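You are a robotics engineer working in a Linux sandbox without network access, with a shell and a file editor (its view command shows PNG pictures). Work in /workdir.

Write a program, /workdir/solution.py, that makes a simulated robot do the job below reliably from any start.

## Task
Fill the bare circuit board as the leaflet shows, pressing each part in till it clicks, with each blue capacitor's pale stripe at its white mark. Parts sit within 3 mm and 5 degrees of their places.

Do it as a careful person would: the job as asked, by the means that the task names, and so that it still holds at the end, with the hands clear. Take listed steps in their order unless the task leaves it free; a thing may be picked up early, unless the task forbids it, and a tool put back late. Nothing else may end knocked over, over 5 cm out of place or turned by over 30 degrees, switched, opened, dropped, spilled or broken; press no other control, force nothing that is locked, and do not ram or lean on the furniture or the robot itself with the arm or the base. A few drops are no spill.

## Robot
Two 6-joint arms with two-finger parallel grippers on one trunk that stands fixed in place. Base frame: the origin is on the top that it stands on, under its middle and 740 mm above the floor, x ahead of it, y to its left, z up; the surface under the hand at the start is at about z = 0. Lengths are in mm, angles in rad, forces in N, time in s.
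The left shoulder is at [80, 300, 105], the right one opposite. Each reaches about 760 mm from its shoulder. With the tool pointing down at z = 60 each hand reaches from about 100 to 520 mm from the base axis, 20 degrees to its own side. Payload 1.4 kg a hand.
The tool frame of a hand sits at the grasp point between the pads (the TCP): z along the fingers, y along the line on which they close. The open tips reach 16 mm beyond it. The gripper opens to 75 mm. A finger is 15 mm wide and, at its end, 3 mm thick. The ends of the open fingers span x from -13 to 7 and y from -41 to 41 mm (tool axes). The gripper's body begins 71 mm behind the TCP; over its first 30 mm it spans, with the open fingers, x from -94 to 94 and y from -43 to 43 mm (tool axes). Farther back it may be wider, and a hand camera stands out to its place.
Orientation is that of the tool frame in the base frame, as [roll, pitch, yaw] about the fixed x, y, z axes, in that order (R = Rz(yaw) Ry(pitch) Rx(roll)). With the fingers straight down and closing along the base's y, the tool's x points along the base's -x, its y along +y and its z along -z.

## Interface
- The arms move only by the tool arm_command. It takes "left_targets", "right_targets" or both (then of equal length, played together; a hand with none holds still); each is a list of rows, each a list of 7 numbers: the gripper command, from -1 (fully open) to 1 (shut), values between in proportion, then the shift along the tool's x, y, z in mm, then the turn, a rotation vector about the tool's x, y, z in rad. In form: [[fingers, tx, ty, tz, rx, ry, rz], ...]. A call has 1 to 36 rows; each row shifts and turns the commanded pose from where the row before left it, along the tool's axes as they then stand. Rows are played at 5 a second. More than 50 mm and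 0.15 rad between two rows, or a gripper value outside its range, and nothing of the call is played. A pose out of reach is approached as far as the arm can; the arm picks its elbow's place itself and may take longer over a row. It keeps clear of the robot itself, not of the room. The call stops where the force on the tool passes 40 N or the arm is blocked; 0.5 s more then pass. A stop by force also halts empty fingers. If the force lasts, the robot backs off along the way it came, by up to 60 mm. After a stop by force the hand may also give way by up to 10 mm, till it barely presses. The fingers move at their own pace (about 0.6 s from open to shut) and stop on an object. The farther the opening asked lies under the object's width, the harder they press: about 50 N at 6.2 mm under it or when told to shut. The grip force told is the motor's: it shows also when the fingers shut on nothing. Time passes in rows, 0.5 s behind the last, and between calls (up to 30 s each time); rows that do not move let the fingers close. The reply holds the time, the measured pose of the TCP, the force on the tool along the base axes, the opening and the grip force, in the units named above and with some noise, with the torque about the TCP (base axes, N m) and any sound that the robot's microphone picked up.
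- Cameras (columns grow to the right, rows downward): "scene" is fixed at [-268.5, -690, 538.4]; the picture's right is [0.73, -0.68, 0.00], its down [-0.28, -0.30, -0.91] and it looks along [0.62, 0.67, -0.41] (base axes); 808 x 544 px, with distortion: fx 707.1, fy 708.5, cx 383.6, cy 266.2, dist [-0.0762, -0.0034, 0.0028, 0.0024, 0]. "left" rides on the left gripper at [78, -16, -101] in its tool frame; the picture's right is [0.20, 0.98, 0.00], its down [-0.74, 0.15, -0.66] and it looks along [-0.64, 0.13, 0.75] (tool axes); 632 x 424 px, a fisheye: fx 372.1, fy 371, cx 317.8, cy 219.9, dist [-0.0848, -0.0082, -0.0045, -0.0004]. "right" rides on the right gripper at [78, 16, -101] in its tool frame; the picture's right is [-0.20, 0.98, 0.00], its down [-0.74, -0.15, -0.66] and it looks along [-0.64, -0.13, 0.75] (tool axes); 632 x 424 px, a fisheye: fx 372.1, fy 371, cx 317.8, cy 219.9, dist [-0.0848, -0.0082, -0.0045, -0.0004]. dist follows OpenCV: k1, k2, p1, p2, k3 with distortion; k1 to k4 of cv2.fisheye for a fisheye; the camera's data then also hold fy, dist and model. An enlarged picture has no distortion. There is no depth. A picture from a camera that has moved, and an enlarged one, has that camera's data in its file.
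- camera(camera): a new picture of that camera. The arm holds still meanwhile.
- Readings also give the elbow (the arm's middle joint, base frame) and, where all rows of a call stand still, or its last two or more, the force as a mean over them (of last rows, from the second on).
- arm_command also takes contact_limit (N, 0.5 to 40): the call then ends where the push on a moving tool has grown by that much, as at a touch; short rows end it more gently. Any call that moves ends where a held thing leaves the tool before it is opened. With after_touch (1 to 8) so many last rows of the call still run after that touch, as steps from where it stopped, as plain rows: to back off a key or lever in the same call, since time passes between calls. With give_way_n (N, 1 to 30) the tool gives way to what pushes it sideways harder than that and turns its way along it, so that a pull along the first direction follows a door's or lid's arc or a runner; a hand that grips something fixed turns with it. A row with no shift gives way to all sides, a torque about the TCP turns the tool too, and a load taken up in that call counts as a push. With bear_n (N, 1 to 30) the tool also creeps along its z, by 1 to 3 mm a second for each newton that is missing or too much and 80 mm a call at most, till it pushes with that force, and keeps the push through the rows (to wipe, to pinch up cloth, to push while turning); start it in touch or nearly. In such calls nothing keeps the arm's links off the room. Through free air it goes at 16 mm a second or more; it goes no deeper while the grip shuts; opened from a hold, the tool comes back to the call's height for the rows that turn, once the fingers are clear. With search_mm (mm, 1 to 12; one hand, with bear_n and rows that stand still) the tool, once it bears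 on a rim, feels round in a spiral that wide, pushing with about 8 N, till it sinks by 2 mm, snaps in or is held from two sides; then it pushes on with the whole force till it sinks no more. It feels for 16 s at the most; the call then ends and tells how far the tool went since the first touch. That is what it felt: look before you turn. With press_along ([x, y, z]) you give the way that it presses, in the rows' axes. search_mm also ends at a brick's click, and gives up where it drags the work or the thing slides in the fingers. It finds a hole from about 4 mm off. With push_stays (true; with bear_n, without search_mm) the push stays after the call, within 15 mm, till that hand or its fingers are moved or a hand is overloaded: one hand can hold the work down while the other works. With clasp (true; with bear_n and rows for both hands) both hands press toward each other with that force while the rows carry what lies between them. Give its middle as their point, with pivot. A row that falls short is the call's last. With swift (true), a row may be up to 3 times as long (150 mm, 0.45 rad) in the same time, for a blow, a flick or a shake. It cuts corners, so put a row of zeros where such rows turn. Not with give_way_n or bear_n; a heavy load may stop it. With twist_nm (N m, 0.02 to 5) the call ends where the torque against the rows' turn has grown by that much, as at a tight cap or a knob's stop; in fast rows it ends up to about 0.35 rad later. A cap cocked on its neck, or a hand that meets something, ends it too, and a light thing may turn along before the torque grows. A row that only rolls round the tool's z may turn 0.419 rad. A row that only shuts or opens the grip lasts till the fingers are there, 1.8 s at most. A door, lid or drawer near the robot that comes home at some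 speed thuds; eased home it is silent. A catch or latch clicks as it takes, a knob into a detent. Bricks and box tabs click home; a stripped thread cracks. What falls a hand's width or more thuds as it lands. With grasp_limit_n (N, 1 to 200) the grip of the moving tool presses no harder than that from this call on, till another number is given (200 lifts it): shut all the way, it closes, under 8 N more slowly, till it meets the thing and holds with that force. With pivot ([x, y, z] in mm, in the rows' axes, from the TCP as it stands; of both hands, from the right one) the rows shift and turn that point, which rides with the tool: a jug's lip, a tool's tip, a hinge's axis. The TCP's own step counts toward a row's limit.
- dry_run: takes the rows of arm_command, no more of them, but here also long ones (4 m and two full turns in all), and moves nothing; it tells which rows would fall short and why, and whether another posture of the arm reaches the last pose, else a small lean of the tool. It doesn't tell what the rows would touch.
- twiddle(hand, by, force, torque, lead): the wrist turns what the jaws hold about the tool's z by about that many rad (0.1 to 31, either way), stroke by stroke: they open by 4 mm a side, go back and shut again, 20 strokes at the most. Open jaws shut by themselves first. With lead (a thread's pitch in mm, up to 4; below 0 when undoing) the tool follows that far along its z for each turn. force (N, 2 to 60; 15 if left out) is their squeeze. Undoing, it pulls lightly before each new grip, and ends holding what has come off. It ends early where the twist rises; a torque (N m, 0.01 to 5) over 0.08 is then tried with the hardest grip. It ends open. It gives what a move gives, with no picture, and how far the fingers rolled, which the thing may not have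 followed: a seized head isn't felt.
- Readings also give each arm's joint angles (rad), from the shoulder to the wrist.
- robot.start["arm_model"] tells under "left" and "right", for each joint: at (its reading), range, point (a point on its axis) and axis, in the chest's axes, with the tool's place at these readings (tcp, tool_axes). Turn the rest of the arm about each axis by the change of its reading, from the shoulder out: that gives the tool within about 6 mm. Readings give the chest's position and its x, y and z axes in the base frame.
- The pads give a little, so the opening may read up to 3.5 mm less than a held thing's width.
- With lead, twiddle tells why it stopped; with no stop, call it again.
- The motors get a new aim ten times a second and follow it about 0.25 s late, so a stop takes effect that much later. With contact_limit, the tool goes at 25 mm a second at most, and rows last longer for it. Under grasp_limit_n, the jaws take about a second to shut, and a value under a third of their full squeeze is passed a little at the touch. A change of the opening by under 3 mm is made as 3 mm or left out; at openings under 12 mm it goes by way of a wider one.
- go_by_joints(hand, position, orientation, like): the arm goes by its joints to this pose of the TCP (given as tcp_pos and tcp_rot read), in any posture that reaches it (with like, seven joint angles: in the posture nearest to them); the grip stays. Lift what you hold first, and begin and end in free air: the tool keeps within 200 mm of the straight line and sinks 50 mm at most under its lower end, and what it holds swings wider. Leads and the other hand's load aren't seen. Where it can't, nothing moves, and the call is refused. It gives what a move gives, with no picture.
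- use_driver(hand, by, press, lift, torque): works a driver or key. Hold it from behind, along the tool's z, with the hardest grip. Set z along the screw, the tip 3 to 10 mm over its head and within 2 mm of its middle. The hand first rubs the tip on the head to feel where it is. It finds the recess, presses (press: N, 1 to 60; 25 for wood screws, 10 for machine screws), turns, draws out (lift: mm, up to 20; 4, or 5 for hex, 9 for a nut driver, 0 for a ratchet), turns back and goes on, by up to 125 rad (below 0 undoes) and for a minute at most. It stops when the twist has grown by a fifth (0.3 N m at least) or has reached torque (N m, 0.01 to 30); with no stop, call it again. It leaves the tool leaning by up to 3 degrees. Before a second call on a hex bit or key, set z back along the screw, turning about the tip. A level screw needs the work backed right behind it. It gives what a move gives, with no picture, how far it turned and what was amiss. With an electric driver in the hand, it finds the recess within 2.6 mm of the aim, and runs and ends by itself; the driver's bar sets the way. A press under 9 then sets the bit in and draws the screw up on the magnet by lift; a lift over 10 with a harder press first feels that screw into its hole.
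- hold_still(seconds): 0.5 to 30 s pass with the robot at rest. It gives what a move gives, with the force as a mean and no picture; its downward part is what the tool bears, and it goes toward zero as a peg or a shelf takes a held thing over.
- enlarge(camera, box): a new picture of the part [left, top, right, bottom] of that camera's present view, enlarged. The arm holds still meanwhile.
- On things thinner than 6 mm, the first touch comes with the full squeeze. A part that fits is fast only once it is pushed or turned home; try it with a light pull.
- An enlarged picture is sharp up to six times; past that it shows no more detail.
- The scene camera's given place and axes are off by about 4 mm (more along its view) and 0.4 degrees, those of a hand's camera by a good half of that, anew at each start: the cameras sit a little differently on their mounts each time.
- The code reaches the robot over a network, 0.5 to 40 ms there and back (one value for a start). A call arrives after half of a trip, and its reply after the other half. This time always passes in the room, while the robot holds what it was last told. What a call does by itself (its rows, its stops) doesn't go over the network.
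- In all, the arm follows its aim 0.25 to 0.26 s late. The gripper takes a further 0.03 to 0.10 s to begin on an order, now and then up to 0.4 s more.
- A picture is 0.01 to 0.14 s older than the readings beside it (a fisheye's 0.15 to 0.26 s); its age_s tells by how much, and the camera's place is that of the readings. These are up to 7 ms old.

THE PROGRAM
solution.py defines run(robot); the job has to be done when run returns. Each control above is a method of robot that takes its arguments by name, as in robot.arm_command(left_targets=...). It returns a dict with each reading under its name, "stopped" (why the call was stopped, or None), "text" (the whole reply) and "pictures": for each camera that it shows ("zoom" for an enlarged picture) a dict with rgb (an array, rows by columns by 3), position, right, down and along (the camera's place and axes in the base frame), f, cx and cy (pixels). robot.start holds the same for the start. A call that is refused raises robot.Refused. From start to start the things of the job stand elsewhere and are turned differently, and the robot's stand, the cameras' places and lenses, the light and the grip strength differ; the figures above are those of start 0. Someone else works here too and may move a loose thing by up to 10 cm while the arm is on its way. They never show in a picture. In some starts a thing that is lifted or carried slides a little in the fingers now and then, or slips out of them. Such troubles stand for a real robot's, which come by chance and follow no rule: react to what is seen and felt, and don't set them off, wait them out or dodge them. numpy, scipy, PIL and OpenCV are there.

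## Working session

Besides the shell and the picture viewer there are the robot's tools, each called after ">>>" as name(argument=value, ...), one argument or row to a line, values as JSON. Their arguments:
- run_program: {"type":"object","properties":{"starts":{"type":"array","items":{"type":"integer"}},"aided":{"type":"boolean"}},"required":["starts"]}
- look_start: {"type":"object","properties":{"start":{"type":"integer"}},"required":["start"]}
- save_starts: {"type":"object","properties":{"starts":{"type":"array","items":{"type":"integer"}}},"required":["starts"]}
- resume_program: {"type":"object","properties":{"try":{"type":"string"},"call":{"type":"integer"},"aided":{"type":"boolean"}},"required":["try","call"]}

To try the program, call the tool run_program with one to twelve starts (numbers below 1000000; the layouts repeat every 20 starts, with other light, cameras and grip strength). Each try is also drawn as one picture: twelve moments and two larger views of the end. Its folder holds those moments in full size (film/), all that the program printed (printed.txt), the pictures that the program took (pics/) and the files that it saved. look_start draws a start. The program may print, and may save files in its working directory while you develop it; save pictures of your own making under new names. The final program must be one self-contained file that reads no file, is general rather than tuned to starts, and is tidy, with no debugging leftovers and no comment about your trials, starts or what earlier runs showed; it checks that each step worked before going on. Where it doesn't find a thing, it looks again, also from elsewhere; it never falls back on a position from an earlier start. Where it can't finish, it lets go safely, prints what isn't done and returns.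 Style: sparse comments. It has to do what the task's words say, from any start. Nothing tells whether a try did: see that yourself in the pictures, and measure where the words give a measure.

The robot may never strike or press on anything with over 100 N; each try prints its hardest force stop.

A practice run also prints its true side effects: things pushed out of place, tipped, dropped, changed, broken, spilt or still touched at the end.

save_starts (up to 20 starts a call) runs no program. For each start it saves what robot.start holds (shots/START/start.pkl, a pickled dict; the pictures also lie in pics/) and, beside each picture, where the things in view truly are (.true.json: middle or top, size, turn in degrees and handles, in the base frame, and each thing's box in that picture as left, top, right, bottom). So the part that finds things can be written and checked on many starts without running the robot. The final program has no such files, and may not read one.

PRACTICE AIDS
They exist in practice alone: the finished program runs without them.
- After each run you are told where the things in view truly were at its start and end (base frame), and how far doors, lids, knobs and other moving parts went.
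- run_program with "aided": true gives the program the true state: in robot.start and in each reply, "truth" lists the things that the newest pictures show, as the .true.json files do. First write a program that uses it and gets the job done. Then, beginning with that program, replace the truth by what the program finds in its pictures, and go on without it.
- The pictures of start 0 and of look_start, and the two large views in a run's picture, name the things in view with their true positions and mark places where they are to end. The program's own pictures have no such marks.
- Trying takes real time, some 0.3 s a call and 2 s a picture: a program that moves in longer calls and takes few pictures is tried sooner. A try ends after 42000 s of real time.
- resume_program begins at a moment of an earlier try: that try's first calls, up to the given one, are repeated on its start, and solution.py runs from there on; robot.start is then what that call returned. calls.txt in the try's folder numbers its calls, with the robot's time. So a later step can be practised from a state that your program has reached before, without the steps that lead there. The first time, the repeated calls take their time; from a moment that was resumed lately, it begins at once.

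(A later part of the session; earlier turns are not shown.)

```bash
cd /workdir && cat src/c_vision.py src/d_parts.py
```

```text
# ---------------------------------------------------------------- pictures

def sample(image, pixels):
    flat = pixels.reshape(-1, pixels.shape[-2], 2).astype(np.float32)
    values = cv2.remap(image, flat, None, cv2.INTER_LINEAR, borderMode=cv2.BORDER_REPLICATE)
    return values.reshape(pixels.shape[:-1] + image.shape[2:])


def blur(image, sigma):
    return cv2.GaussianBlur(image, (0, 0), sigma)


class View:
    """A picture with its camera's pose, how sure that pose is, and what of the robot stood in it."""

    def __init__(self, picture, T=np.eye(4), riding=(), standing=()):
        self.rgb, self.T, self.riding, self.standing = picture['rgb'], T, list(riding), list(standing)
        self.focus = np.array([picture['f'], picture.get('fy', picture['f'])])
        self.size = np.array(self.rgb.shape[1::-1])
        self.bend = picture['dist'] if picture.get('model') == 'fisheye' else None
        self.middle = np.array([picture['cx'], picture['cy']]) - (.5 if self.bend is None else .85)
        self.sureness = np.diag(1 / np.repeat([.8, .003], 3) ** 2)
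        self.name, self.gain, self.cache = None, np.ones(3), {}

    @property
    def eye(self):
        return self.T[:3, 3]

    @property
    def robot(self):
        return [(body, self.T @ T) for body, T in self.riding] + self.standing

    def bent(self, angle):
        return angle * np.polyval([*self.bend[::-1], 1], angle * angle)

    def project_local(self, points):
        flat, depth = points[..., :2], points[..., 2]
        if self.bend is None:
            return flat / np.maximum(depth, 1)[..., None] * self.focus + self.middle
        off = norm(flat) + 1e-9
        return flat * (self.bent(np.minimum(np.arctan2(off, depth), 1.35)) / off)[..., None] * self.focus + self.middle

    def project(self, points):
        return self.project_local((points - self.eye) @ self.T[:3, :3])

    def rays(self, pixels):
        flat = (pixels - self.middle) / self.focus
        if self.bend is not None:
            angles, off = np.linspace(0, 1.35, 200), norm(flat) + 1e-9
            flat = flat * (np.tan(np.interp(off, self.bent(angles), angles)) / off)[..., None]
        return unit(np.concatenate([flat, np.ones(flat.shape[:-1] + (1,))], -1)) @ self.T[:3, :3].T

    def holds(self, pixels, border=3):
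        inside = ((pixels > border) & (pixels < self.size - 1 - border)).all(-1)
        return inside if self.bend is None else inside & (norm(pixels - self.middle) < .52 * self.size[0] - border)

    def scale(self, point):
        """Pixels to the millimetre at a point."""
        ray = unit(point - self.eye)
        across = unit(np.cross(ray, self.T[:3, 0]))
        return norm(self.project(point + np.array([across, np.cross(ray, across)])) - self.project(point)).mean()

    def blurred(self, sigma):
        level = max(int(round(2 * np.log2(sigma))), -1)
        if level not in self.cache:
            self.cache[level] = blur(np.float32(self.rgb), 2 ** (level / 2))
        return self.cache[level]


def shown_edges(view, body, T, scene, thin=1):
    """The body's edge samples that the view shows, in world terms."""
    edges = body.edges[::thin]
    towards = unit(apply(inv(T), view.eye) - edges[:, :3])
    a, b = np.einsum('ij,ij->i', towards, edges[:, 6:9]), np.einsum('ij,ij->i', towards, edges[:, 9:12])
    lengths = edges[:, 12] * norm(np.cross(towards, edges[:, 3:6]))
    lengths = lengths * np.where(a * b < 0, 1, edges[:, 13] * np.clip(4 * np.minimum(a, b) - .2, 0, 1))
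    keep = lengths > .2 * edges[:, 12]
    points = apply(T, edges[:, :3])
    keep[keep] = view.holds(view.project(points[keep]), 5)
    points, along = points[keep], edges[keep, 3:6] @ T[:3, :3].T
    across = unit(np.cross(along, points - view.eye))
    seen = in_sight([(body, T)] + scene, view.eye, points)
    for side in (-1, 1):
        seen[seen] = in_sight(view.robot, view.eye, points[seen] + side * across[seen], 1.5)
    return points[seen], along[seen], across[seen], lengths[keep][seen], edges[keep, 14][seen]


def match_edges(view, points, along, across, lengths, bright, reach):
    """How far across each edge sample the picture's own edge lies, and how clear it is (0 to 1)."""
    centre = view.project(points)
    side, run = view.project(points + across) - centre, view.project(points + along) - centre
    step = np.maximum(reach / 8, .5 / norm(side))
    taps = np.arange(-11, 12)
    spread = unit(run) * (lengths * norm(side))[:, None]
    pixels = (centre[:, None, None] + (side * step[:, None])[:, None, None] * taps[:, None]
              + spread[:, None, None] * np.array([-.33, 0, .33])[:, None, None])
    profile = sample(view.blurred(.8 * np.median(step * norm(side))), pixels).mean(1)
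    change = profile[:, 4:] + profile[:, 3:-1] - profile[:, 1:-3] - profile[:, :-4]
    strength = np.where(bright[:, None] == 0, norm(change), np.maximum(change.sum(-1) * np.sign(bright)[:, None], 0) / 1.7)
    inner = strength[:, 1:-1]
    contrast = inner / (profile[:, 3:-3].mean(-1) + 40)
    clear = contrast ** 2 / (contrast ** 2 + .1 ** 2) * ((inner > strength[:, :-2]) & (inner >= strength[:, 2:]))
    offsets = taps[3:-3] * step[:, None]
    best = (clear * contrast ** .25 * np.exp(-(offsets / np.maximum(reach, 4 * step)[:, None]) ** 2)).argmax(1)
    rows = np.arange(len(best))
    before, at, after = (strength[rows, best + k] for k in range(3))
    finer = np.clip((before - after) / np.minimum(2 * (before - 2 * at + after), -1e-6), -.5, .5)
    smear = np.sign(bright) * np.hypot(bright, np.hypot(1 / norm(side), 1.2 * step)) - bright
    return offsets[rows, best] + finer * step + smear, clear[rows, best], 1 / norm(side)


def edge_pull(view, edges, centre, reach):
    """Normal equations for the motion about centre that lays the edges on the picture's, and their support."""
    points, _, across, lengths, _ = edges
    if len(points) < 3:
        return np.zeros((6, 6)), np.zeros(6), 0.
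    offsets, clear, pixel = match_edges(view, *edges, reach)
    spread = np.hypot(.1, .45 * pixel)
    fit = clear / (1 + (offsets / np.maximum(reach / 2.5, 1.5 * spread)) ** 2) ** 2
    rows = np.concatenate([across, np.cross(points - centre, across)], 1)
    weighted = rows.T * (fit * lengths / 6 / spread ** 2)
    return weighted @ rows, weighted @ offsets, fit @ lengths / lengths.sum()


def moved_edges(edges, motion):
    points, along, across, *rest = edges
    return apply(motion, points), along @ motion[:3, :3].T, across @ motion[:3, :3].T, *rest


def anchor(view, scene, reaches=(3, 3, 2, 1.2, .8, .6), least=.3):
    """Correct the camera's pose by the edges of the board and the nests; returns how much edge agreed."""
    parts = [shown_edges(view, body, np.eye(4), scene) for body in (BOARD, PALLET, BLOCKS)]
    edges = [np.concatenate(column) for column in zip(*parts)]
    start, total = view.T, np.zeros(6)
    for reach in reaches:
        H, pull, support = edge_pull(view, edges, view.eye, reach)
        step = np.linalg.solve(H + view.sureness, -pull - view.sureness @ total)
        view.T, total = about(view.eye, step) @ view.T, total + step
    if support < least:
        view.T = start
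        return None
    view.sureness = view.sureness + H
    return H, support * edges[3].sum(), support


def find_board(view, margin, turns):
    """Search the picture for the board's print; returns the match's strength and the camera pose it implies."""
    def detail(image):
        return blur(image, 1.2) - blur(image, 5)

    print_ = np.zeros((130 * 8, 190 * 8), np.uint8)
    for loop, bright in silkscreen():
        cv2.fillPoly(print_, [np.int32((loop[:, 1::-1] + (95, 65)) * 8)], int(bright > 0))
    print_ = detail(cv2.resize(np.float32(print_), (190, 130), interpolation=cv2.INTER_AREA))
    xs, ys = np.arange(-65 - margin, 65 + margin) + .5, np.arange(-95 - margin, 95 + margin) + .5
    plane = sample(np.float32(view.rgb), view.project(grid(xs, ys, [BOARD_TOP]).reshape(len(xs), len(ys), 3)))
    green = blur(np.float32(blur(plane[..., 1] - 1.15 * plane[..., 0], 3) > 0), 2)
    plane = np.clip(detail(plane[..., 0]), -12, 20) * green + RANDOM.normal(0, .7, green.shape).astype(np.float32)
    found = []
    for angle, scale in grid(turns, (.88, .94, 1, 1.06, 1.12)):
        turned = cv2.warpAffine(print_, cv2.getRotationMatrix2D((94.5, 64.5), angle, scale), (190, 130))
        _, strength, _, place = cv2.minMaxLoc(cv2.matchTemplate(plane, turned, cv2.TM_CCORR_NORMED))
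        found.append((strength, angle, scale, place))
    strength, angle, scale, (column, row) = max(found)
    motion = shift(row - margin, column - margin) @ turn(Z, np.radians(angle))
    camera = inv(motion) @ view.T
    camera[:3, 3] = (camera[:3, 3] - BOARD_TOP * UP) / scale + BOARD_TOP * UP
    return strength, camera


def locate_board(view, margin):
    """Set the view's pose from a rough one by the board; returns the information in it, or None."""
    guess = view.T
    for margin, turns in [(margin, range(-30, 31, 3))] * (margin > 50) + [(40, range(-8, 9, 2))] * (margin > 10):
        view.T = find_board(view, margin, turns)[1]
    for reaches in ((8, 6, 6, 5, 4, 3), (4, 3, 3, 2, 2, 1.2, .8, .6)):
        view.sureness = np.diag(np.repeat([15, .05], 3) ** -2.)
        agreed = anchor(view, FURNITURE, reaches, 0)
    if agreed[2] > .38 and agreed[1] > 1000:
        return agreed[0]
    view.T, view.sureness = guess, np.diag(np.repeat([15, .05], 3) ** -2.)
    return None


def pixel_grid(view, step):
    return grid(*[np.arange(step / 2 - .5, size - step / 2, step) for size in view.size])


def white_balance(views, scene):
    """The gains that give the pallet its usual colour in these pictures."""
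    colours = []
    for view in views:
        pixels = pixel_grid(view, 8)
        pixels = pixels[view.holds(pixels)]
        bare = cast(scene + view.robot, view.eye, view.rays(pixels))[1] == PAINTS.index('pallet')
        colours += list(sample(view.rgb, pixels[None])[0][bare] + 1.)
    colours = np.array(colours)
    tint = np.median((colours / colours[:, 1:2])[colours.max(1) <= max(250, np.percentile(colours.max(1), 20))], 0)
    return np.array([154, 150, 130]) / tint / np.median(colours[:, 1])


# ---------------------------------------------------------------- parts in pictures

# Each paint's colours under white balance: runs from a dark to a light shade, with their spread and share.
SHADES = {
    'pallet': [((70, 67, 56), (220, 213, 185), 2.8, 1), ((15, 13, 6), (90, 82, 50), 5, .05)],
    'mat': [((18, 28, 24), (95, 142, 121), 4.5, 1)],
    'navy': [((12, 15, 21), (80, 95, 128), 4.5, 1), ((4, 4, 4), (30, 32, 34), 4, .1)],
    'board': [((15, 60, 32), (115, 175, 135), 10, 1), ((90, 140, 105), (255, 255, 255), 7, .1)],
    'brass': [((40, 32, 5), (220, 190, 90), 14, 1)],
    'white': [((115, 111, 104), (255, 250, 245), 4, 1)],
    'metal': [((50, 51, 52), (245, 245, 250), 4, 1), ((60, 59, 53), (160, 157, 144), 3, .4)],
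    'red': [((55, 14, 12), (200, 52, 47), 10, 1), ((150, 40, 36), (230, 110, 105), 10, .3)],
    'yellow': [((100, 80, 12), (255, 215, 60), 12, 1)],
    'black': [((5, 5, 5), (60, 61, 62), 3.5, 1), ((60, 61, 62), (130, 132, 132), 3, .2)],
    'coil': [((25, 14, 5), (210, 125, 65), 11, 1), ((10, 28, 12), (75, 155, 85), 10, .4)],
    'blue': [((18, 16, 40), (68, 64, 140), 7, 1), ((50, 48, 100), (140, 138, 175), 8, .25)],
    'stripe': [((85, 83, 97), (225, 222, 242), 6, 1)],
    'grey': [((20, 20, 21), (170, 172, 178), 4, 1)]}
PART_PAINTS = PAINTS[PAINTS.index('white'):-1]
CUBE = pose(Rotation.create_group('O').as_matrix())


def likelihood(colours, paint):
    total = 0
    for dark, light, spread, share in SHADES[paint]:
        run, offset = np.subtract(light, dark, dtype=np.float32), colours - np.float32(dark)
        miss = offset - np.clip(offset @ run / (run @ run), 0, 1)[..., None] * run
        total = total + np.float32(share / spread ** 2 / norm(run)) / (1 + np.einsum('...i,...i', miss, miss) / (6 * spread ** 2)) ** 4
    return total


def paint_odds(view, scene, step):
    """On a coarser grid: how much more each pixel looks like each part's paint than like what should be there."""
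    pixels = pixel_grid(view, step)
    shape = len(np.unique(pixels[:, 0])), -1
    depth, behind, _ = cast(scene + view.robot, view.eye, view.rays(pixels))
    behind = np.where(view.holds(pixels, 0), behind, 0).reshape(shape)
    raw = sample(view.blurred(.45 * step), pixels.reshape(*shape, 2))
    colours = np.minimum(np.where(raw.min(-1, keepdims=True) > 235, raw * view.gain.mean(), raw * view.gain), 255).astype(np.float32)
    likes = {paint: likelihood(colours, paint) for paint in SHADES}
    usual = 3e-7 + .03 * sum(likes.values())
    for paint, like in likes.items():
        usual = usual + like * cv2.dilate(np.uint8(behind == PAINTS.index(paint)), np.ones((3, 3), np.uint8))
    odds = {paint: (likes[paint] - usual) / (likes[paint] + usual) for paint in PART_PAINTS}
    known = ndimage.minimum_filter(~np.isin(behind, [0, PAINTS.index('robot')]), 3)
    return odds, depth.reshape(shape), known


class Clues:
    """A view boiled down for scoring many poses of a part quickly."""

    def __init__(self, view, scene, point):
        self.view, scale = view, view.scale(point)
        self.step = max(scale / 2.2, 1.)
        odds, depth, known = paint_odds(view, scene, self.step)
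        self.depth = ndimage.minimum_filter(depth, 2)
        tone = np.log(sample(view.blurred(.55 * self.step), pixel_grid(view, self.step).reshape(*depth.shape, 2)) + 40)
        du, dv = np.gradient(tone, axis=(0, 1))
        tensor = np.stack([(dv * dv).sum(-1), -2 * (du * dv).sum(-1), (du * du).sum(-1)], -1)
        tensor /= tensor[..., :1] + tensor[..., 2:] + .05 ** 2
        odds['print'] = 5 * (blur(tensor[..., 0] + tensor[..., 2], 1.5) - .45)
        colours = np.stack([np.where(known, odds[p], np.minimum(odds[p], .2)) if p in odds else 0 * depth for p in PAINTS], -1)
        self.levels = [(blur(colours, sigma).reshape(-1, len(PAINTS)), blur(tensor, sigma).reshape(-1, 3) * gain)
                       for sigma, gain in ((2.4, 2.), (.9, 1.2))]

    def cells(self, local):
        pixels = (self.view.project_local(local) + .5) / self.step
        u, v = (np.clip(pixels[..., k], 0, self.depth.shape[k] - 1).astype(np.int32) for k in (0, 1))
        cells = u * self.depth.shape[1] + v
        inside = (np.abs(pixels[..., 0] - u) < 1) & (np.abs(pixels[..., 1] - v) < 1)
        return cells, inside & (norm(local) < self.depth.ravel()[cells] + 3), pixels

    def colour(self, kind, poses, level=1, thin=1):
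        """The area of the part's picture that has the right paint less that which has not, and the whole area."""
        points, normals, area, paints = kind.body.skin
        seen = (inv(self.view.T) @ poses).astype(np.float32)
        local = apply(seen, np.float32(points[::thin]))
        facing = -np.einsum('nmi,nmi->nm', unit(local), np.float32(normals[::thin]) @ np.swapaxes(seen[:, :3, :3], 1, 2))
        cells, shown, _ = self.cells(local)
        weight = np.maximum(facing, 0) * shown * (area * thin) * (paints[::thin] != 'other')
        return (weight * self.levels[level][0][cells, [PAINTS.index(p) for p in paints[::thin]]]).sum(1), weight.sum(1)

    def score(self, kind, poses, level):
        thin = 1 + len(kind.body.edges) // 350
        edges = np.float32(kind.body.edges[::thin])
        seen = (inv(self.view.T) @ poses).astype(np.float32)
        eye = inv(seen)[:, :3, 3]
        a, b = (eye @ edges[:, k:k + 3].T - (edges[:, k:k + 3] * edges[:, :3]).sum(1) for k in (6, 9))
        which, edge = np.nonzero((a * b < 0) | (edges[:, 13] > 0) & (a > 0) & (b > 0))
        local = np.einsum('nij,nj->ni', seen[which, :3, :3], edges[edge, :3]) + seen[which, :3, 3]
        cells, shown, pixels = self.cells(local)
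        along = np.einsum('nij,nj->ni', seen[which, :3, :3], edges[edge, 3:6])
        run = (self.view.project_local(local + along) + .5) / self.step - pixels
        (u, v), tensor = unit(run).T, self.levels[level][1][cells]
        response = np.minimum(tensor[:, 0] * u * u + tensor[:, 1] * u * v + tensor[:, 2] * v * v, 1) - .35
        lines = np.bincount(which, response * shown * edges[edge, 12] * norm(run) / 2.2 * thin, len(poses))
        return self.colour(kind, poses, level, 2)[0] + 2.5 * lines

    def slide(self, kind, T, reach=3.):
        """The pose, shifted across the view to where it suits this picture best."""
        ray = unit(apply(T, kind.middle) - self.view.eye)
        right = unit(np.cross(self.view.T[:3, Y], ray))
        steps = grid(*[np.linspace(-reach, reach, 9)] * 2)
        poses = pose(position=steps @ [right, np.cross(ray, right)]) @ T
        return poses[np.argmax(self.score(kind, poses, 1) - 20 * (norm(steps) / reach) ** 2)]


def evolve(kind, clues, poses, stages):
    """Let each pose try random small changes and keep the better; fewer poses go on from stage to stage."""
    centred, back = poses @ pose(position=kind.middle), pose(position=-kind.middle)
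    for keep, level, rounds, tries, reach, swing in stages:
        def score(candidates):
            return sum(clue.score(kind, candidates @ back, level) for clue in clues)

        scores = score(centred)
        order = np.argsort(-scores)[:keep]
        centred, scores, rows = centred[order], scores[order], np.arange(len(order))
        for _ in range(rounds):
            sizes = RANDOM.choice([.15, .5, 1.], (len(rows), tries, 2))
            changed = centred[:, None] @ exp6(RANDOM.normal(0, 1, (len(rows), tries, 6)) * np.repeat(sizes * (reach, swing), 3, -1))
            new = score(changed.reshape(-1, 4, 4)).reshape(-1, tries)
            best = new.argmax(1)
            better = new[rows, best] > scores
            centred[better], scores[better] = changed[rows, best][better], new[rows, best][better]
    return centred[np.argsort(-scores)] @ back


def polish(kind, T, views, scene, reaches=(2, 1.5, 1.2, 1, .7, .5), prior=None, each=None):
    """Lay the part's edges on those of the views, each view with its own small error.

    Returns the pose, the pose as each view has it, and the lengths of edge that agree and that should show.
    """
    centre, count = apply(T, kind.middle), len(views)
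    belief, sureness = prior or (T, np.diag(np.repeat([10, .5], 3) ** -2.))
    trusts = []
    for view in views:
        lever = np.eye(6)
        lever[:3, 3:] = np.cross(centre - view.eye, np.eye(3))
        trusts.append(np.linalg.inv(lever @ np.linalg.inv(view.sureness) @ lever.T + np.diag(np.repeat([.05, .001], 3) ** 2)))
    each = each or [T] * count
    for turn_, reach in enumerate(reaches):
        if turn_ % 2 == 0:
            edges = [moved_edges(shown_edges(view, kind.body, own, scene), inv(own)) for view, own in zip(views, each)]
        H, pull = np.zeros((count + 1, 6, count + 1, 6)), np.zeros((count + 1, 6))
        H[-1, :, -1], pull[-1] = sureness, sureness @ twist_at(centre, belief @ inv(T))
        agreed = 0
        for k, view in enumerate(views):
            own, drawn, support = edge_pull(view, moved_edges(edges[k], each[k]), centre, reach)
            tie = trusts[k] @ twist_at(centre, T @ inv(each[k]))
            H[k, :, k], H[k, :, -1], H[-1, :, k], pull[k] = own + trusts[k], -trusts[k], -trusts[k], drawn + tie
            H[-1, :, -1] += trusts[k]
            pull[-1] -= tie
            agreed += support * edges[k][3].sum()
        steps = np.linalg.solve(H.reshape(pull.size, -1), pull.ravel()).reshape(-1, 6)
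        *each, T = about(centre, steps) @ np.array(each + [T])
    return T, each, agreed, sum(e[3].sum() for e in edges)


def unlikely(kind, T, scene):
    """By how much a part lying at this pose would reach into other things, or float above them."""
    points = apply(T, kind.points)
    solid = [item for item in scene if item[0] is not CLIPS]
    depth = -min(clearance(solid, points[:len(points) - len(kind.pins)], 0, 1), clearance(GROUND, points, 0, 1))
    return max(depth - 1.5, clearance(scene, points, 0, 8) - 1.5, 0)


class Fit:
    """A part's pose in some views, with its merit against other fits and its quality from 0 to 1."""

    def __init__(self, kind, T, clues, scene, resting=True, **options):
        self.kind = kind
        self.T, self.each, agreed, length = polish(kind, T, [clue.view for clue in clues], scene,
                                                   each=[clue.slide(kind, T) for clue in clues], **options)
        right, area = np.sum([clue.colour(kind, own[None]) for clue, own in zip(clues, self.each)], 0)[:, 0]
        self.amiss = unlikely(kind, self.T, scene) if resting else 0
        self.merit = agreed - .35 * length + .25 * right - 15 * self.amiss
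        self.edges, self.colour = agreed / (length + 10), right / (area + 20)
        self.lead = np.inf
        self.quality = self.edges + .5 * self.colour - .05 * self.amiss


def look_alikes(kind):
    """Turns of the part that leave its bulk about as it was."""
    if kind is FUSE:
        return []
    if kind is CAPACITOR:
        turns = [turn(Z, a) @ over for a in np.arange(12) * np.pi / 6 for over in (np.eye(4), FLIP)][1:]
    else:
        turns = [T for T in CUBE if np.abs(np.abs(T[:3, :3]) @ kind.size - kind.size).max() < 5.5 and np.trace(T) < 3.9]
    return [pose(position=kind.middle) @ T @ pose(position=-kind.middle) for T in turns]


def symmetries(kind):
    """Turns of the part after which it fits its place as well as before."""
    if kind is FUSE:
        return (turn(Z, [[0], [np.pi]]) @ about(kind.middle, np.arange(24)[:, None] * [0, 0, 0, 0, np.pi / 12, 0])).reshape(-1, 4, 4)
    return turn(Z, [0.] if kind in (RELAY, RECTIFIER, CAPACITOR) else [0, np.pi])


def same_pose(kind, A, B, within=3., swing=.3):
    if norm(apply(A, kind.middle) - apply(B, kind.middle)) > within:
        return False
    if kind is FUSE:
        return abs(A[:3, Y] @ B[:3, Y]) > np.cos(swing)
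    return angle_between(A @ symmetries(kind), B).min() < swing


def recognise(kind, clues, scene, point):
    """The best fit of a kind near a point; its lead is over the best different pose."""
    turns = (turn(Z, np.arange(5) * np.pi / 10)[:, None] @ CUBE).reshape(-1, 4, 4)
    size = kind.size.max()
    start = evolve(kind, clues, pose(position=point) @ turns @ pose(position=-kind.middle), [(12, 0, 5, 8, size / 5, .1)])[0]
    seeds = pose(position=apply(start, kind.middle)) @ turns @ pose(position=-kind.middle)
    poses = evolve(kind, clues, np.concatenate([start[None], seeds]),
                   [(60, 0, 4, 5, size / 14, .2), (20, 0, 6, 8, 1.5, .15), (8, 1, 8, 12, .7, .08)])
    fits = []
    for T in poses:
        if len(fits) < 3 and not any(same_pose(kind, T, fit.T, 1.5, .15) for fit in fits):
            fits.append(Fit(kind, T, clues, scene))
    first = max(fits, key=lambda fit: fit.merit)
    for other in look_alikes(kind):
        if not any(same_pose(kind, first.T @ other, fit.T, 1, .1) for fit in fits):
            fits.append(Fit(kind, first.T @ other, clues, scene))
    best = max(fits, key=lambda fit: fit.merit)
    best.lead = min([best.merit - fit.merit for fit in fits if not same_pose(kind, fit.T, best.T, 4, .6)], default=np.inf)
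    return best


# The paints that give a thing away, the kinds that it may then be, and its rough radius.
SIGNS = [(('blue', 'stripe'), [CAPACITOR], 16), (('yellow',), [FILM], 9), (('red',), [RED], 6), (('coil',), [CHOKE], 11),
         (('black',), [RELAY, CHOKE, RECTIFIER], 12), (('metal',), [RECTIFIER, FUSE, RELAY], 8),
         (('white', 'metal'), [WHITE, RESISTOR, FUSE, RECTIFIER], 6)]


def strangers(views, scene, area):
    """Places where the views agree on a part's paint that the scene doesn't explain: strength, point and sign."""
    xs, ys = (np.arange(area[:, k].min() - 10, area[:, k].max() + 11, 3) for k in (X, Y))
    ground = grid(xs, ys, [200.])
    ground[:, Z] = np.maximum(PALLET_TOP * (PALLET.solids[0].distance(ground * (1, 1, 0) + 5 * UP) < 3),
                              BOARD_TOP * (np.abs(ground[:, :2]) < (66, 96)).all(1))
    total, count = np.zeros((2, len(SIGNS), len(ground)))
    for view in views:
        odds, depth, known = paint_odds(view, scene, 2)
        for k, (paints, _, radius) in enumerate(SIGNS):
            local = apply(inv(view.T), ground + radius * UP)
            pixels, distance = view.project_local(local), norm(local)
            near = np.flatnonzero(view.holds(pixels, 2) & (distance < 480))
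            cells = (pixels[near, ::-1] - .5)[None] / 2
            shown = (sample(np.float32(known), cells)[0] > .9) & (sample(depth, cells)[0] > distance[near] - radius)
            weight = shown * np.minimum(300 / distance[near], 1) ** 2
            total[k, near] += weight * sample(np.float32(np.maximum(np.max([odds[p] for p in paints], 0), 0)), cells)[0]
            count[k, near] += weight
    found = []
    for sign, sums, counts in zip(SIGNS, total, count):
        heat = blur((sums / (counts + .3)).reshape(len(xs), len(ys)), sign[2] / 3 * .6)
        peaks = np.flatnonzero((heat == ndimage.maximum_filter(heat, sign[2] * 2 // 3 + 1)) & (heat > .1))
        found += [(heat.flat[k], ground[k] + sign[2] * UP, sign) for k in peaks]
    return sorted(found, key=lambda item: -item[0])
```

```bash
cd /workdir && cat src/e_arm.py src/f_grips.py
```

```text
# ---------------------------------------------------------------- the arms

OPEN = 75.
SAG = np.array([0, .8, -.7, 5.5, 6, 0]) * 1e-3
BACKLASH = np.array([2.3, .25, .25, .25, .5, .5]) * 1e-3
STICTION = np.array([3.5, 5, 7, 7, 4, 4]) * 1e-3
ERROR_SPREAD = np.r_[[.04] * 6, [2.5] * 3, [.005] * 3, 150, 150, 4, .01, .01, .2, [5e-4] * 3, 2e-3, 3e-3, 1e-3]
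UNMODELLED = np.diag(np.repeat([.35, .0013], 3) ** 2)
ROOM = Body([lathe([(60, 0), (60, 75)], 'other', sides=10), box(60, 60, (0, 700), 'other'),
             box((780, 900), 2000, (0, 900), 'other'), box((0, 900), (580, 900), (0, 220), 'other')])


class Setback(Exception):
    """A step did not work out; the job looks again and goes on from what it then finds."""


def weight_torques(q):
    upper = q[..., 1]
    fore = upper + q[..., 2] - np.pi / 2
    hand = fore + q[..., 3] - np.pi / 2
    wrist = -(.87 + .88 * np.cos(q[..., 4])) * np.sin(hand)
    elbow = wrist + 5.4 * np.cos(fore) + 1.6 * np.sin(fore)
    return np.stack([0 * upper, elbow + 9.1 * np.sin(upper), elbow, wrist, -.6 * np.sin(q[..., 4]) * np.cos(hand), 0 * upper], -1)


def between(A, B, step=20., swing=.1):
    """Poses along the straight line from A to B, without A."""
    spin = log6(inv(A) @ B)[3:]
    count = int(max(1, np.ceil(norm(B[:3, 3] - A[:3, 3]) / step), np.ceil(norm(spin) / swing)))
    share = np.arange(1, count + 1)[:, None] / count
    poses = A @ exp6(share * np.r_[0, 0, 0, spin])
    poses[:, :3, 3] = A[:3, 3] + share * (B[:3, 3] - A[:3, 3])
    return poses


def densify(path, step=40., swing=.135):
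    """Joint positions along a path, without its start, close enough together to be rows."""
    out = []
    for a, b in zip(path, path[1:]):
        poses = forward(np.linspace(a, b, 13))
        count = np.ceil(12 * max(norm(np.diff(poses[:, :3, 3], axis=0)).max() / step,
                                 angle_between(poses[1:], poses[:-1]).max() / swing, 1e-3))
        out += list(np.linspace(a, b, int(count) + 1)[1:])
    return np.array(out)


def told_pose(picture):
    return pose(Rotation.from_matrix(np.array([picture[k] for k in ('right', 'down', 'along')]).T).as_matrix(), picture['position'])


def finger_pairs(opening, count=None):
    """Points on both fingers in the tool's frame, for each opening."""
    points = FINGER_POINTS[:count] + np.multiply.outer(opening, [[0, .5, 0]])
    return np.concatenate([points, points * (1, -1, 1)], -2)


class Arm:
    """One arm: its readings, its calibration against the board, its moves and its camera."""

    def __init__(self, robot, name):
        self.robot, self.name, self.side, self.other = robot, name, SIDE[name], None
        self.foot = pose(position=np.array(robot.start['chest position']) + (60, 300 * self.side, 0))
        self.base = shift(-380) @ self.foot
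        self.errors, self.doubt, self.sightings = np.zeros(24), np.diag(ERROR_SPREAD ** 2), []
        self.motors = self.q = None
        self.note(robot.start)
        self.aim, self.opening, self.load = self.q, OPEN, None
        self.home = np.array([.12 * self.side, -.05, 1.45, 1., 0, 0])
        picture = robot.start['pictures'][name]
        self.mount = inv(self.foot @ forward(self.q)) @ told_pose(picture)
        self.palm, self.palm_balls = palm(self.mount)
        self.wide, self.gain = View(picture), np.ones(3)

    def note(self, reply):
        j = reply[self.name + '_joint angles']
        q = np.array([-self.side * j[0], j[1], j[3], j[4], self.side * (j[5] - np.pi / 2), self.side * j[6]])
        miss = reply[self.name + '_tcp_pos'] - (self.foot @ forward(q))[:3, 3]
        self.turn_motors(q + np.linalg.pinv(jacobian(q)[:3]) @ miss)
        self.width, self.force = reply[self.name + '_width'], np.array(reply[self.name + '_contact_force'])

    def turn_motors(self, motors):
        """The links trail the motors by their backlash."""
        self.motors, self.q = motors, motors if self.q is None else np.clip(self.q, motors - BACKLASH, motors + BACKLASH)

    @property
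    def parked(self):
        return np.abs(self.aim - self.home).max() < .02

    # -- where things truly are

    def true_joints(self, q, errors):
        torques = weight_torques(q)
        return q + errors[..., :6] + (SAG + errors[..., 18:]) * torques + 1.3e-3 * np.tanh(10 * torques) * (0, 0, 0, 1, 1, 0)

    @property
    def stand(self):
        return self.base @ exp6(self.errors[12:18])

    def tool_at(self, q):
        return self.stand @ forward(self.true_joints(q, self.errors))

    @property
    def tool(self):
        return self.tool_at(self.q)

    def lens(self, errors=None):
        errors = self.errors if errors is None else errors
        return pose(position=errors[..., 6:9]) @ self.mount @ exp6(errors[..., 6:12] * [0, 0, 0, 1, 1, 1])

    def joints_for(self, T):
        true = backward(inv(self.stand) @ T)
        q = true - self.errors[:6]
        for _ in range(2):
            q = q + true - self.true_joints(q, self.errors)
        return q

    def camera_slopes(self, q):
        """The camera's poses at these joint readings, and how each calibration error moves them."""
        errors = self.errors + np.vstack([np.zeros(24), np.eye(24) * 1e-5])
        cameras = self.base @ exp6(errors[:, 12:18]) @ forward(self.true_joints(q[:, None], errors)) @ self.lens(errors)
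        return cameras[:, 0], np.swapaxes(twist_at(cameras[:, :1, :3, 3], cameras[:, 1:] @ inv(cameras[:, :1])), 1, 2) / 1e-5

    def learn(self, view, information):
        """Fit the joint offsets, the stand and the camera's mount to all the camera poses seen so far."""
        self.sightings.append((view.q, view.T, information @ np.linalg.inv(np.eye(6) + UNMODELLED @ information)))
        q, seen, weights = map(np.array, zip(*self.sightings))
        trust = np.ones(len(q))
        for step in range(4):
            cameras, slopes = self.camera_slopes(q)
            miss = twist_at(cameras[:, :3, 3], seen @ inv(cameras))
            if step > 1:
                trust = 1 / (1 + np.einsum('ni,nij,nj->n', miss, weights, miss) / 25)
            weighted = np.swapaxes(slopes, 1, 2) @ weights * trust[:, None, None]
            self.doubt = np.linalg.inv((weighted @ slopes).sum(0) + np.diag(ERROR_SPREAD ** -2))
            self.errors = self.errors + self.doubt @ ((weighted @ miss[..., None]).sum(0)[:, 0] - self.errors / ERROR_SPREAD ** 2)

    # -- what the arm takes up

    def hand_bodies(self, T, opening):
        return [(FINGERS[s], T @ shift(y=s * opening / 2)) for s in (1, -1)] + [(self.palm, T)]

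    def bodies(self, q=None, opening=None):
        *links, tool = (self.stand @ T for T in link_frames(self.true_joints(self.q if q is None else q, self.errors)))
        links[0] = links[0] @ shift(-20)
        return list(zip(LINKS, links)) + self.hand_bodies(tool, self.width if opening is None else opening)

    def carried(self):
        return [(self.load.kind.body, self.tool @ self.load.grip)] if self.load else []

    def hand_balls(self, opening):
        return np.concatenate([finger_pairs(opening), self.palm_balls[:, :3]]), np.r_[np.zeros(2 * len(FINGER_POINTS)), self.palm_balls[:, 3]]

    def body_gap(self, q, scene, most=15.):
        """Room that the links have in the scene, and that the hand has from its own arm."""
        frames = link_frames(self.true_joints(q, self.errors))
        balls = np.concatenate([apply(self.stand @ T, points) for T, points in zip(frames, LINK_BALLS)], -2)
        gap = clearance(scene, balls, 52, most)
        points, radii = self.hand_balls(40)
        for body, T in zip(LINKS[:2], (frames[0] @ shift(-20), frames[1])):
            gap = np.minimum(gap, clearance([(body, np.eye(4))], apply(inv(T) @ frames[-1], points[::3]), radii[::3] + 10, most))
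        return gap

    def gap(self, q, scene, most=15., as_now=True):
        points, radii = self.hand_balls(max(self.opening, self.width) if as_now else 40)
        if self.load and as_now:
            extra = apply(self.load.grip, self.load.kind.points)
            points, radii = np.concatenate([points, extra]), np.r_[radii, np.zeros(len(extra))]
        return np.minimum(clearance(scene, apply(self.tool_at(q), points), radii, most), self.body_gap(q, scene, most))

    # -- moving

    def play(self, qs, **options):
        """Send joint positions as rows; returns all that the replies said."""
        text = ''
        for at in range(0, len(qs), 36):
            poses = forward(np.array([self.aim, *qs[at:at + 36]]))
            rows = [[1 - 2 * self.opening / OPEN, *row] for row in log6(inv(poses[:-1]) @ poses[1:]).tolist()]
            reply = self.robot.arm_command(**{self.name + '_targets': rows}, **options)
            for q in qs[at:at + 36][:-1] if not reply['stopped'] else []:
                self.turn_motors(np.clip(self.motors, q - 2 * STICTION, q + 2 * STICTION))
            self.note(reply)
            self.other.note(reply)
            self.aim = self.q if reply['stopped'] else np.array(qs[at:at + 36][-1])
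            text += reply['text']
            if reply['stopped']:
                raise Setback(f"the {self.name} arm stopped: {reply['stopped']}")
        return text

    def follow(self, path, step=40.):
        qs = list(densify([self.aim, *path], step))
        last = [self.aim, *qs][-2]
        return self.play(qs[:-1] + [.35 * last + .65 * qs[-1], .08 * last + .92 * qs[-1], qs[-1], qs[-1]])

    def glide(self, T, step=15.):
        """Go in a straight line."""
        path = self.joints_for(between(self.tool_at(self.aim), T, step))
        if slack(path).min() < 0:
            raise Setback(f'the {self.name} arm cannot go that way')
        return self.follow(path)

    def away(self, T, move, pivot=np.zeros(3)):
        """Joint positions from a pose along a straight move; where the wrist runs out, the tool leans about the pivot."""
        pivot, path, least = apply(T, pivot), [], 0
        axis = unit(np.cross(pivot - self.stand[:3, 3], UP))
        leaning = about(pivot, np.outer(np.radians(np.arange(0, 45, 2)), np.r_[0, 0, 0, axis])) @ T
        for step in np.linspace(0, move, int(norm(move) / 9) + 2):
            options = self.joints_for(pose(position=step) @ leaning[least:least + 5])
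            good = np.flatnonzero(slack(options) > .02)
            if not len(good):
                break
            path.append(options[good[0]])
            least += good[0]
        return path

    def set_opening(self, opening, **options):
        self.opening = float(np.clip(opening, 0, OPEN))
        return self.play([self.aim] * 5, **options)

    def route(self, goal, scene, margin=14.):
        """Joint positions to pass on a free way to the goal, or None."""
        ends = self.gap(np.array([self.q, goal]), scene, margin)

        def free(a, b):
            qs = densify([a, b], 14, .09)
            places = self.tool_at(qs)[:, :3, 3]
            allowed = [gap - 1 + .15 * norm(places - self.tool_at(q)[:3, 3]) for gap, q in zip(ends, (self.q, goal))]
            return (self.gap(qs, scene, margin) >= np.minimum(np.minimum(*allowed), margin - 1)).all()

        def raised(q):
            T = self.tool_at(q)
            options = [q, *self.joints_for(np.array([shift(z=50) @ T, T @ shift(z=-50)])),
                       q - (0, .15, .05, 0, 0, 0), q - (0, .35, .15, 0, 0, 0), q - (0, .6, .1, 0, 0, 0)]
            return [o for o in options if slack(o) > 0 or o is q]

        def length(path):
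            return norm(np.diff([self.q, *path], axis=0) * (1, 1, 1, .5, .4, .3)).sum()

        known = {}

        def passable(path):
            for a, b in zip([self.q, *path], path):
                key = a.tobytes() + b.tobytes()
                if key not in known:
                    known[key] = np.array_equal(a, b) or free(a, b)
                if not known[key]:
                    return False
            return True

        pairs = sorted(([a, b, goal] for a in raised(self.q) for b in raised(goal)), key=length)
        detours = (self.q + goal) / 2 + RANDOM.normal(0, 1, (200, 6)) * (.4, .4, .4, .4, .4, .6) - (0, .3, .1, 0, 0, 0)
        detours = detours[slack(detours) > .05]
        detours = detours[self.gap(detours, scene, margin) >= margin][:12]
        longer = sorted(([a, via, b, goal] for a, b, _ in pairs for via in detours), key=length)
        return next(filter(passable, pairs + longer), None)

    def travel(self, goal, scene):
        path = self.route(goal, scene)
        if path is None:
            raise Setback(f'the {self.name} arm has no free way')
        self.follow([q for q, before in zip(path, [None, *path]) if q is not before and q is not self.q])

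    def settle(self, T, point=np.zeros(3), within=.7, tries=5):
        """Work against the joints' friction till a point of the tool is where the pose T has it."""
        goal = self.joints_for(T)
        for _ in range(tries):
            if norm(apply(self.tool, point) - apply(T, point)) < within and angle_between(self.tool, T) < .015:
                break
            self.play([self.aim + .75 * (goal - self.q)] * 2)
        return norm(apply(self.tool, point) - apply(T, point))

    # -- looking

    def outlooks(self, targets, distance, elevation, count=4000):
        """Joint positions that show a target above the fingers, with the direction that each looks from."""
        around, up = RANDOM.uniform(0, 2 * np.pi, count), np.radians(RANDOM.uniform(*elevation, count))
        targets = np.atleast_2d(targets)[RANDOM.integers(len(np.atleast_2d(targets)), size=count)]
        cameras = (pose(position=targets) @ turn(Z, around) @ turn(Y, np.pi / 2 + up) @ shift(z=-RANDOM.uniform(*distance, count))
                   @ turn(Z, RANDOM.uniform(-np.pi, np.pi, count)) @ turn(Y, RANDOM.uniform(-.25, .25, count))
                   @ turn(X, -RANDOM.uniform(.28, .38, count)))
        q = self.joints_for(cameras @ inv(self.lens()))
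        keep = slack(q) > .08
        return q[keep], cameras[keep]

    def look(self, point=None, radius=None):
        """A wide picture, or an enlarged one of a ball."""
        if point is None:
            picture = self.robot.camera(camera=self.name)['pictures'][self.name]
        else:
            local = apply(inv(self.tool @ self.lens()), point)
            centre, half = self.wide.project_local(local), np.clip(self.wide.focus[0] * radius / norm(local), 40, 200)
            centre = np.clip(centre, half / 2, self.wide.size - half / 2)
            bounds = np.r_[np.maximum(centre - half, 0), np.minimum(centre + half, self.wide.size - 1)]
            picture = self.robot.enlarge(camera=self.name, box=[int(v) for v in bounds])['pictures']['zoom']
        self.turn_motors(backward(inv(self.foot) @ told_pose(picture) @ inv(self.mount)))
        view = View(picture, self.tool @ self.lens(), self.hand_bodies(inv(self.lens()), self.width)[:2] + [(RAILS, inv(self.lens()))],
                    self.bodies()[:2] + self.other.bodies())
        slopes = self.camera_slopes(self.q[None])[1][0]
        view.sureness = np.linalg.inv(slopes @ self.doubt @ slopes.T + 2 * UNMODELLED)
        view.name, view.gain, view.q = self.name, self.gain, self.q
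        return view


# ---------------------------------------------------------------- grips

class Grips:
    """Holds on a part: the tool's pose in its frame, the width, a cost, the offset from the pins' axis, and the way it is turned."""

    def __init__(self, G, width, cost, askew, way):
        self.G, self.width, self.cost, self.askew, self.way = G, width, cost, askew, way

    def __getitem__(self, index):
        return Grips(*(values[index] for values in vars(self).values()))

    def __len__(self):
        return len(self.G)

    def dearer(self, extra):
        grips = Grips(self.G, self.width, self.cost + extra, self.askew, self.way)
        return grips[np.argsort(grips.cost)[:np.isfinite(grips.cost).sum()]]

    def by_way(self, most):
        return [self[self.way == way] for way in list(dict.fromkeys(self.way))[:most]]


def faces(kind):
    """Where the pads can bear: closing axis, its span, the patch across and up, its worth, and the fingers' lowest z."""
    half, height = kind.size[:2] / 2, kind.size[Z]
    return {FUSE: [(X, (-5, 5), (-9, 9), (4, 6), 4, -99)],
            CAPACITOR: [(X, (-16, 16), (-1, 1), (1, 49), 4, -99)],
            RECTIFIER: [(X, (-2.3, 7.5), (-15, 15), (21, 32), 1, 22.5), (X, (-7.2, 7.5), (-15, 15), (0, 21), .5, -99),
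                        (Y, (-15, 15), (-2.3, 7.5), (0, 32), 1, -99)],
            CHOKE: [(X, (-6.5, 6.5), (-10, 10), (14, 33), .7, 6), (Y, (-16.5, 16.5), (-5, 5), (17, 21), 3.5, -99)],
            }.get(kind, [(axis, (-half[axis], half[axis]), (-half[1 - axis], half[1 - axis]), (0, height), 1, -99) for axis in (X, Y)])


@functools.cache
def grips_of(kind):
    rows, step = [], 1.5 if kind.size.max() < 26 else 3.
    for axis, span, across, up, worth, floor in faces(kind):
        patch = grid([np.mean(span)], *(np.arange(low + .5, high) for low, high in (across, up)))[:, [axis, 1 - axis, Z]]
        for flip, lean in grid((0, np.pi), np.arange(24) * np.pi / 12):
            base = pose(position=patch.mean(0)) @ turn(Z, flip + (axis == X) * np.pi / 2) @ FLIP @ turn(Y, lean)
            offsets = grid(np.arange(-6, 7) * step, [0], np.arange(12.5 + 6 * step, -2, -step / (2 if kind is FUSE else 1)))
            x, _, z = np.moveaxis(apply(inv(base), patch) + offsets[:, None], -1, 0)
            inside = (z < TIP - 1) & (z > -8) & (x < 5.5) & (x > finger_section(z)[0] + 1)
            area, G = inside.sum(1) * worth, base @ pose(position=-offsets)
            keep = (area > 26) & (apply(G, FINGER_POINTS)[..., Z].min(1) > floor)
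            centre = inside[keep] @ patch / inside[keep].sum(1)[:, None]
            cost = (1.2 * np.log(np.maximum(140 / area[keep], 1)) + (norm(centre - kind.middle) / 22) ** 2
                    + np.maximum(apply(inv(G[keep]), kind.bulk.corners)[..., Z].min(1) + 8, -30).clip(max=0) / -25 + .01 * np.abs(offsets[keep, X]))
            rows.append((G[keep], np.full(keep.sum(), np.ptp(span)), cost, np.abs(centre[:, 1 - axis])))
    axis = {FUSE: Y, CAPACITOR: Z}.get(kind)
    spins = [np.eye(4)] if axis is None else about(kind.middle, np.outer(np.arange(12) * np.pi / 12, np.eye(6)[3 + axis]))
    rows = [(spin @ G, *rest) for spin in spins for G, *rest in rows]
    return Grips(*(np.concatenate(column) for column in zip(*rows)), np.repeat(np.arange(len(rows)), [len(row[0]) for row in rows]))


def hands_apart(giver, first, taker, second, opening):
    """Room between two hands on one part, while the second comes in open and closes and the first backs off."""
    gaps = []
    for G, width in zip(first.G, first.width):
        hand = giver.hand_bodies(G, width)
        fingers = [apply(second.G @ shift(z=-back), finger_pairs(second.width + wider))
                   for back, wider in ((0, 0), (0, opening), (12, opening))]
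        gap = clearance(hand, np.concatenate(fingers, 1), 0, 4)
        gap = np.minimum(gap, clearance(giver.hand_bodies(G @ shift(z=-12), width + 8)[:2], fingers[0], 0, 4))
        gaps.append(np.minimum(gap, clearance(hand, apply(second.G, taker.palm_balls[:, :3]), taker.palm_balls[:, 3] + 6, 4)))
    return np.array(gaps)
```

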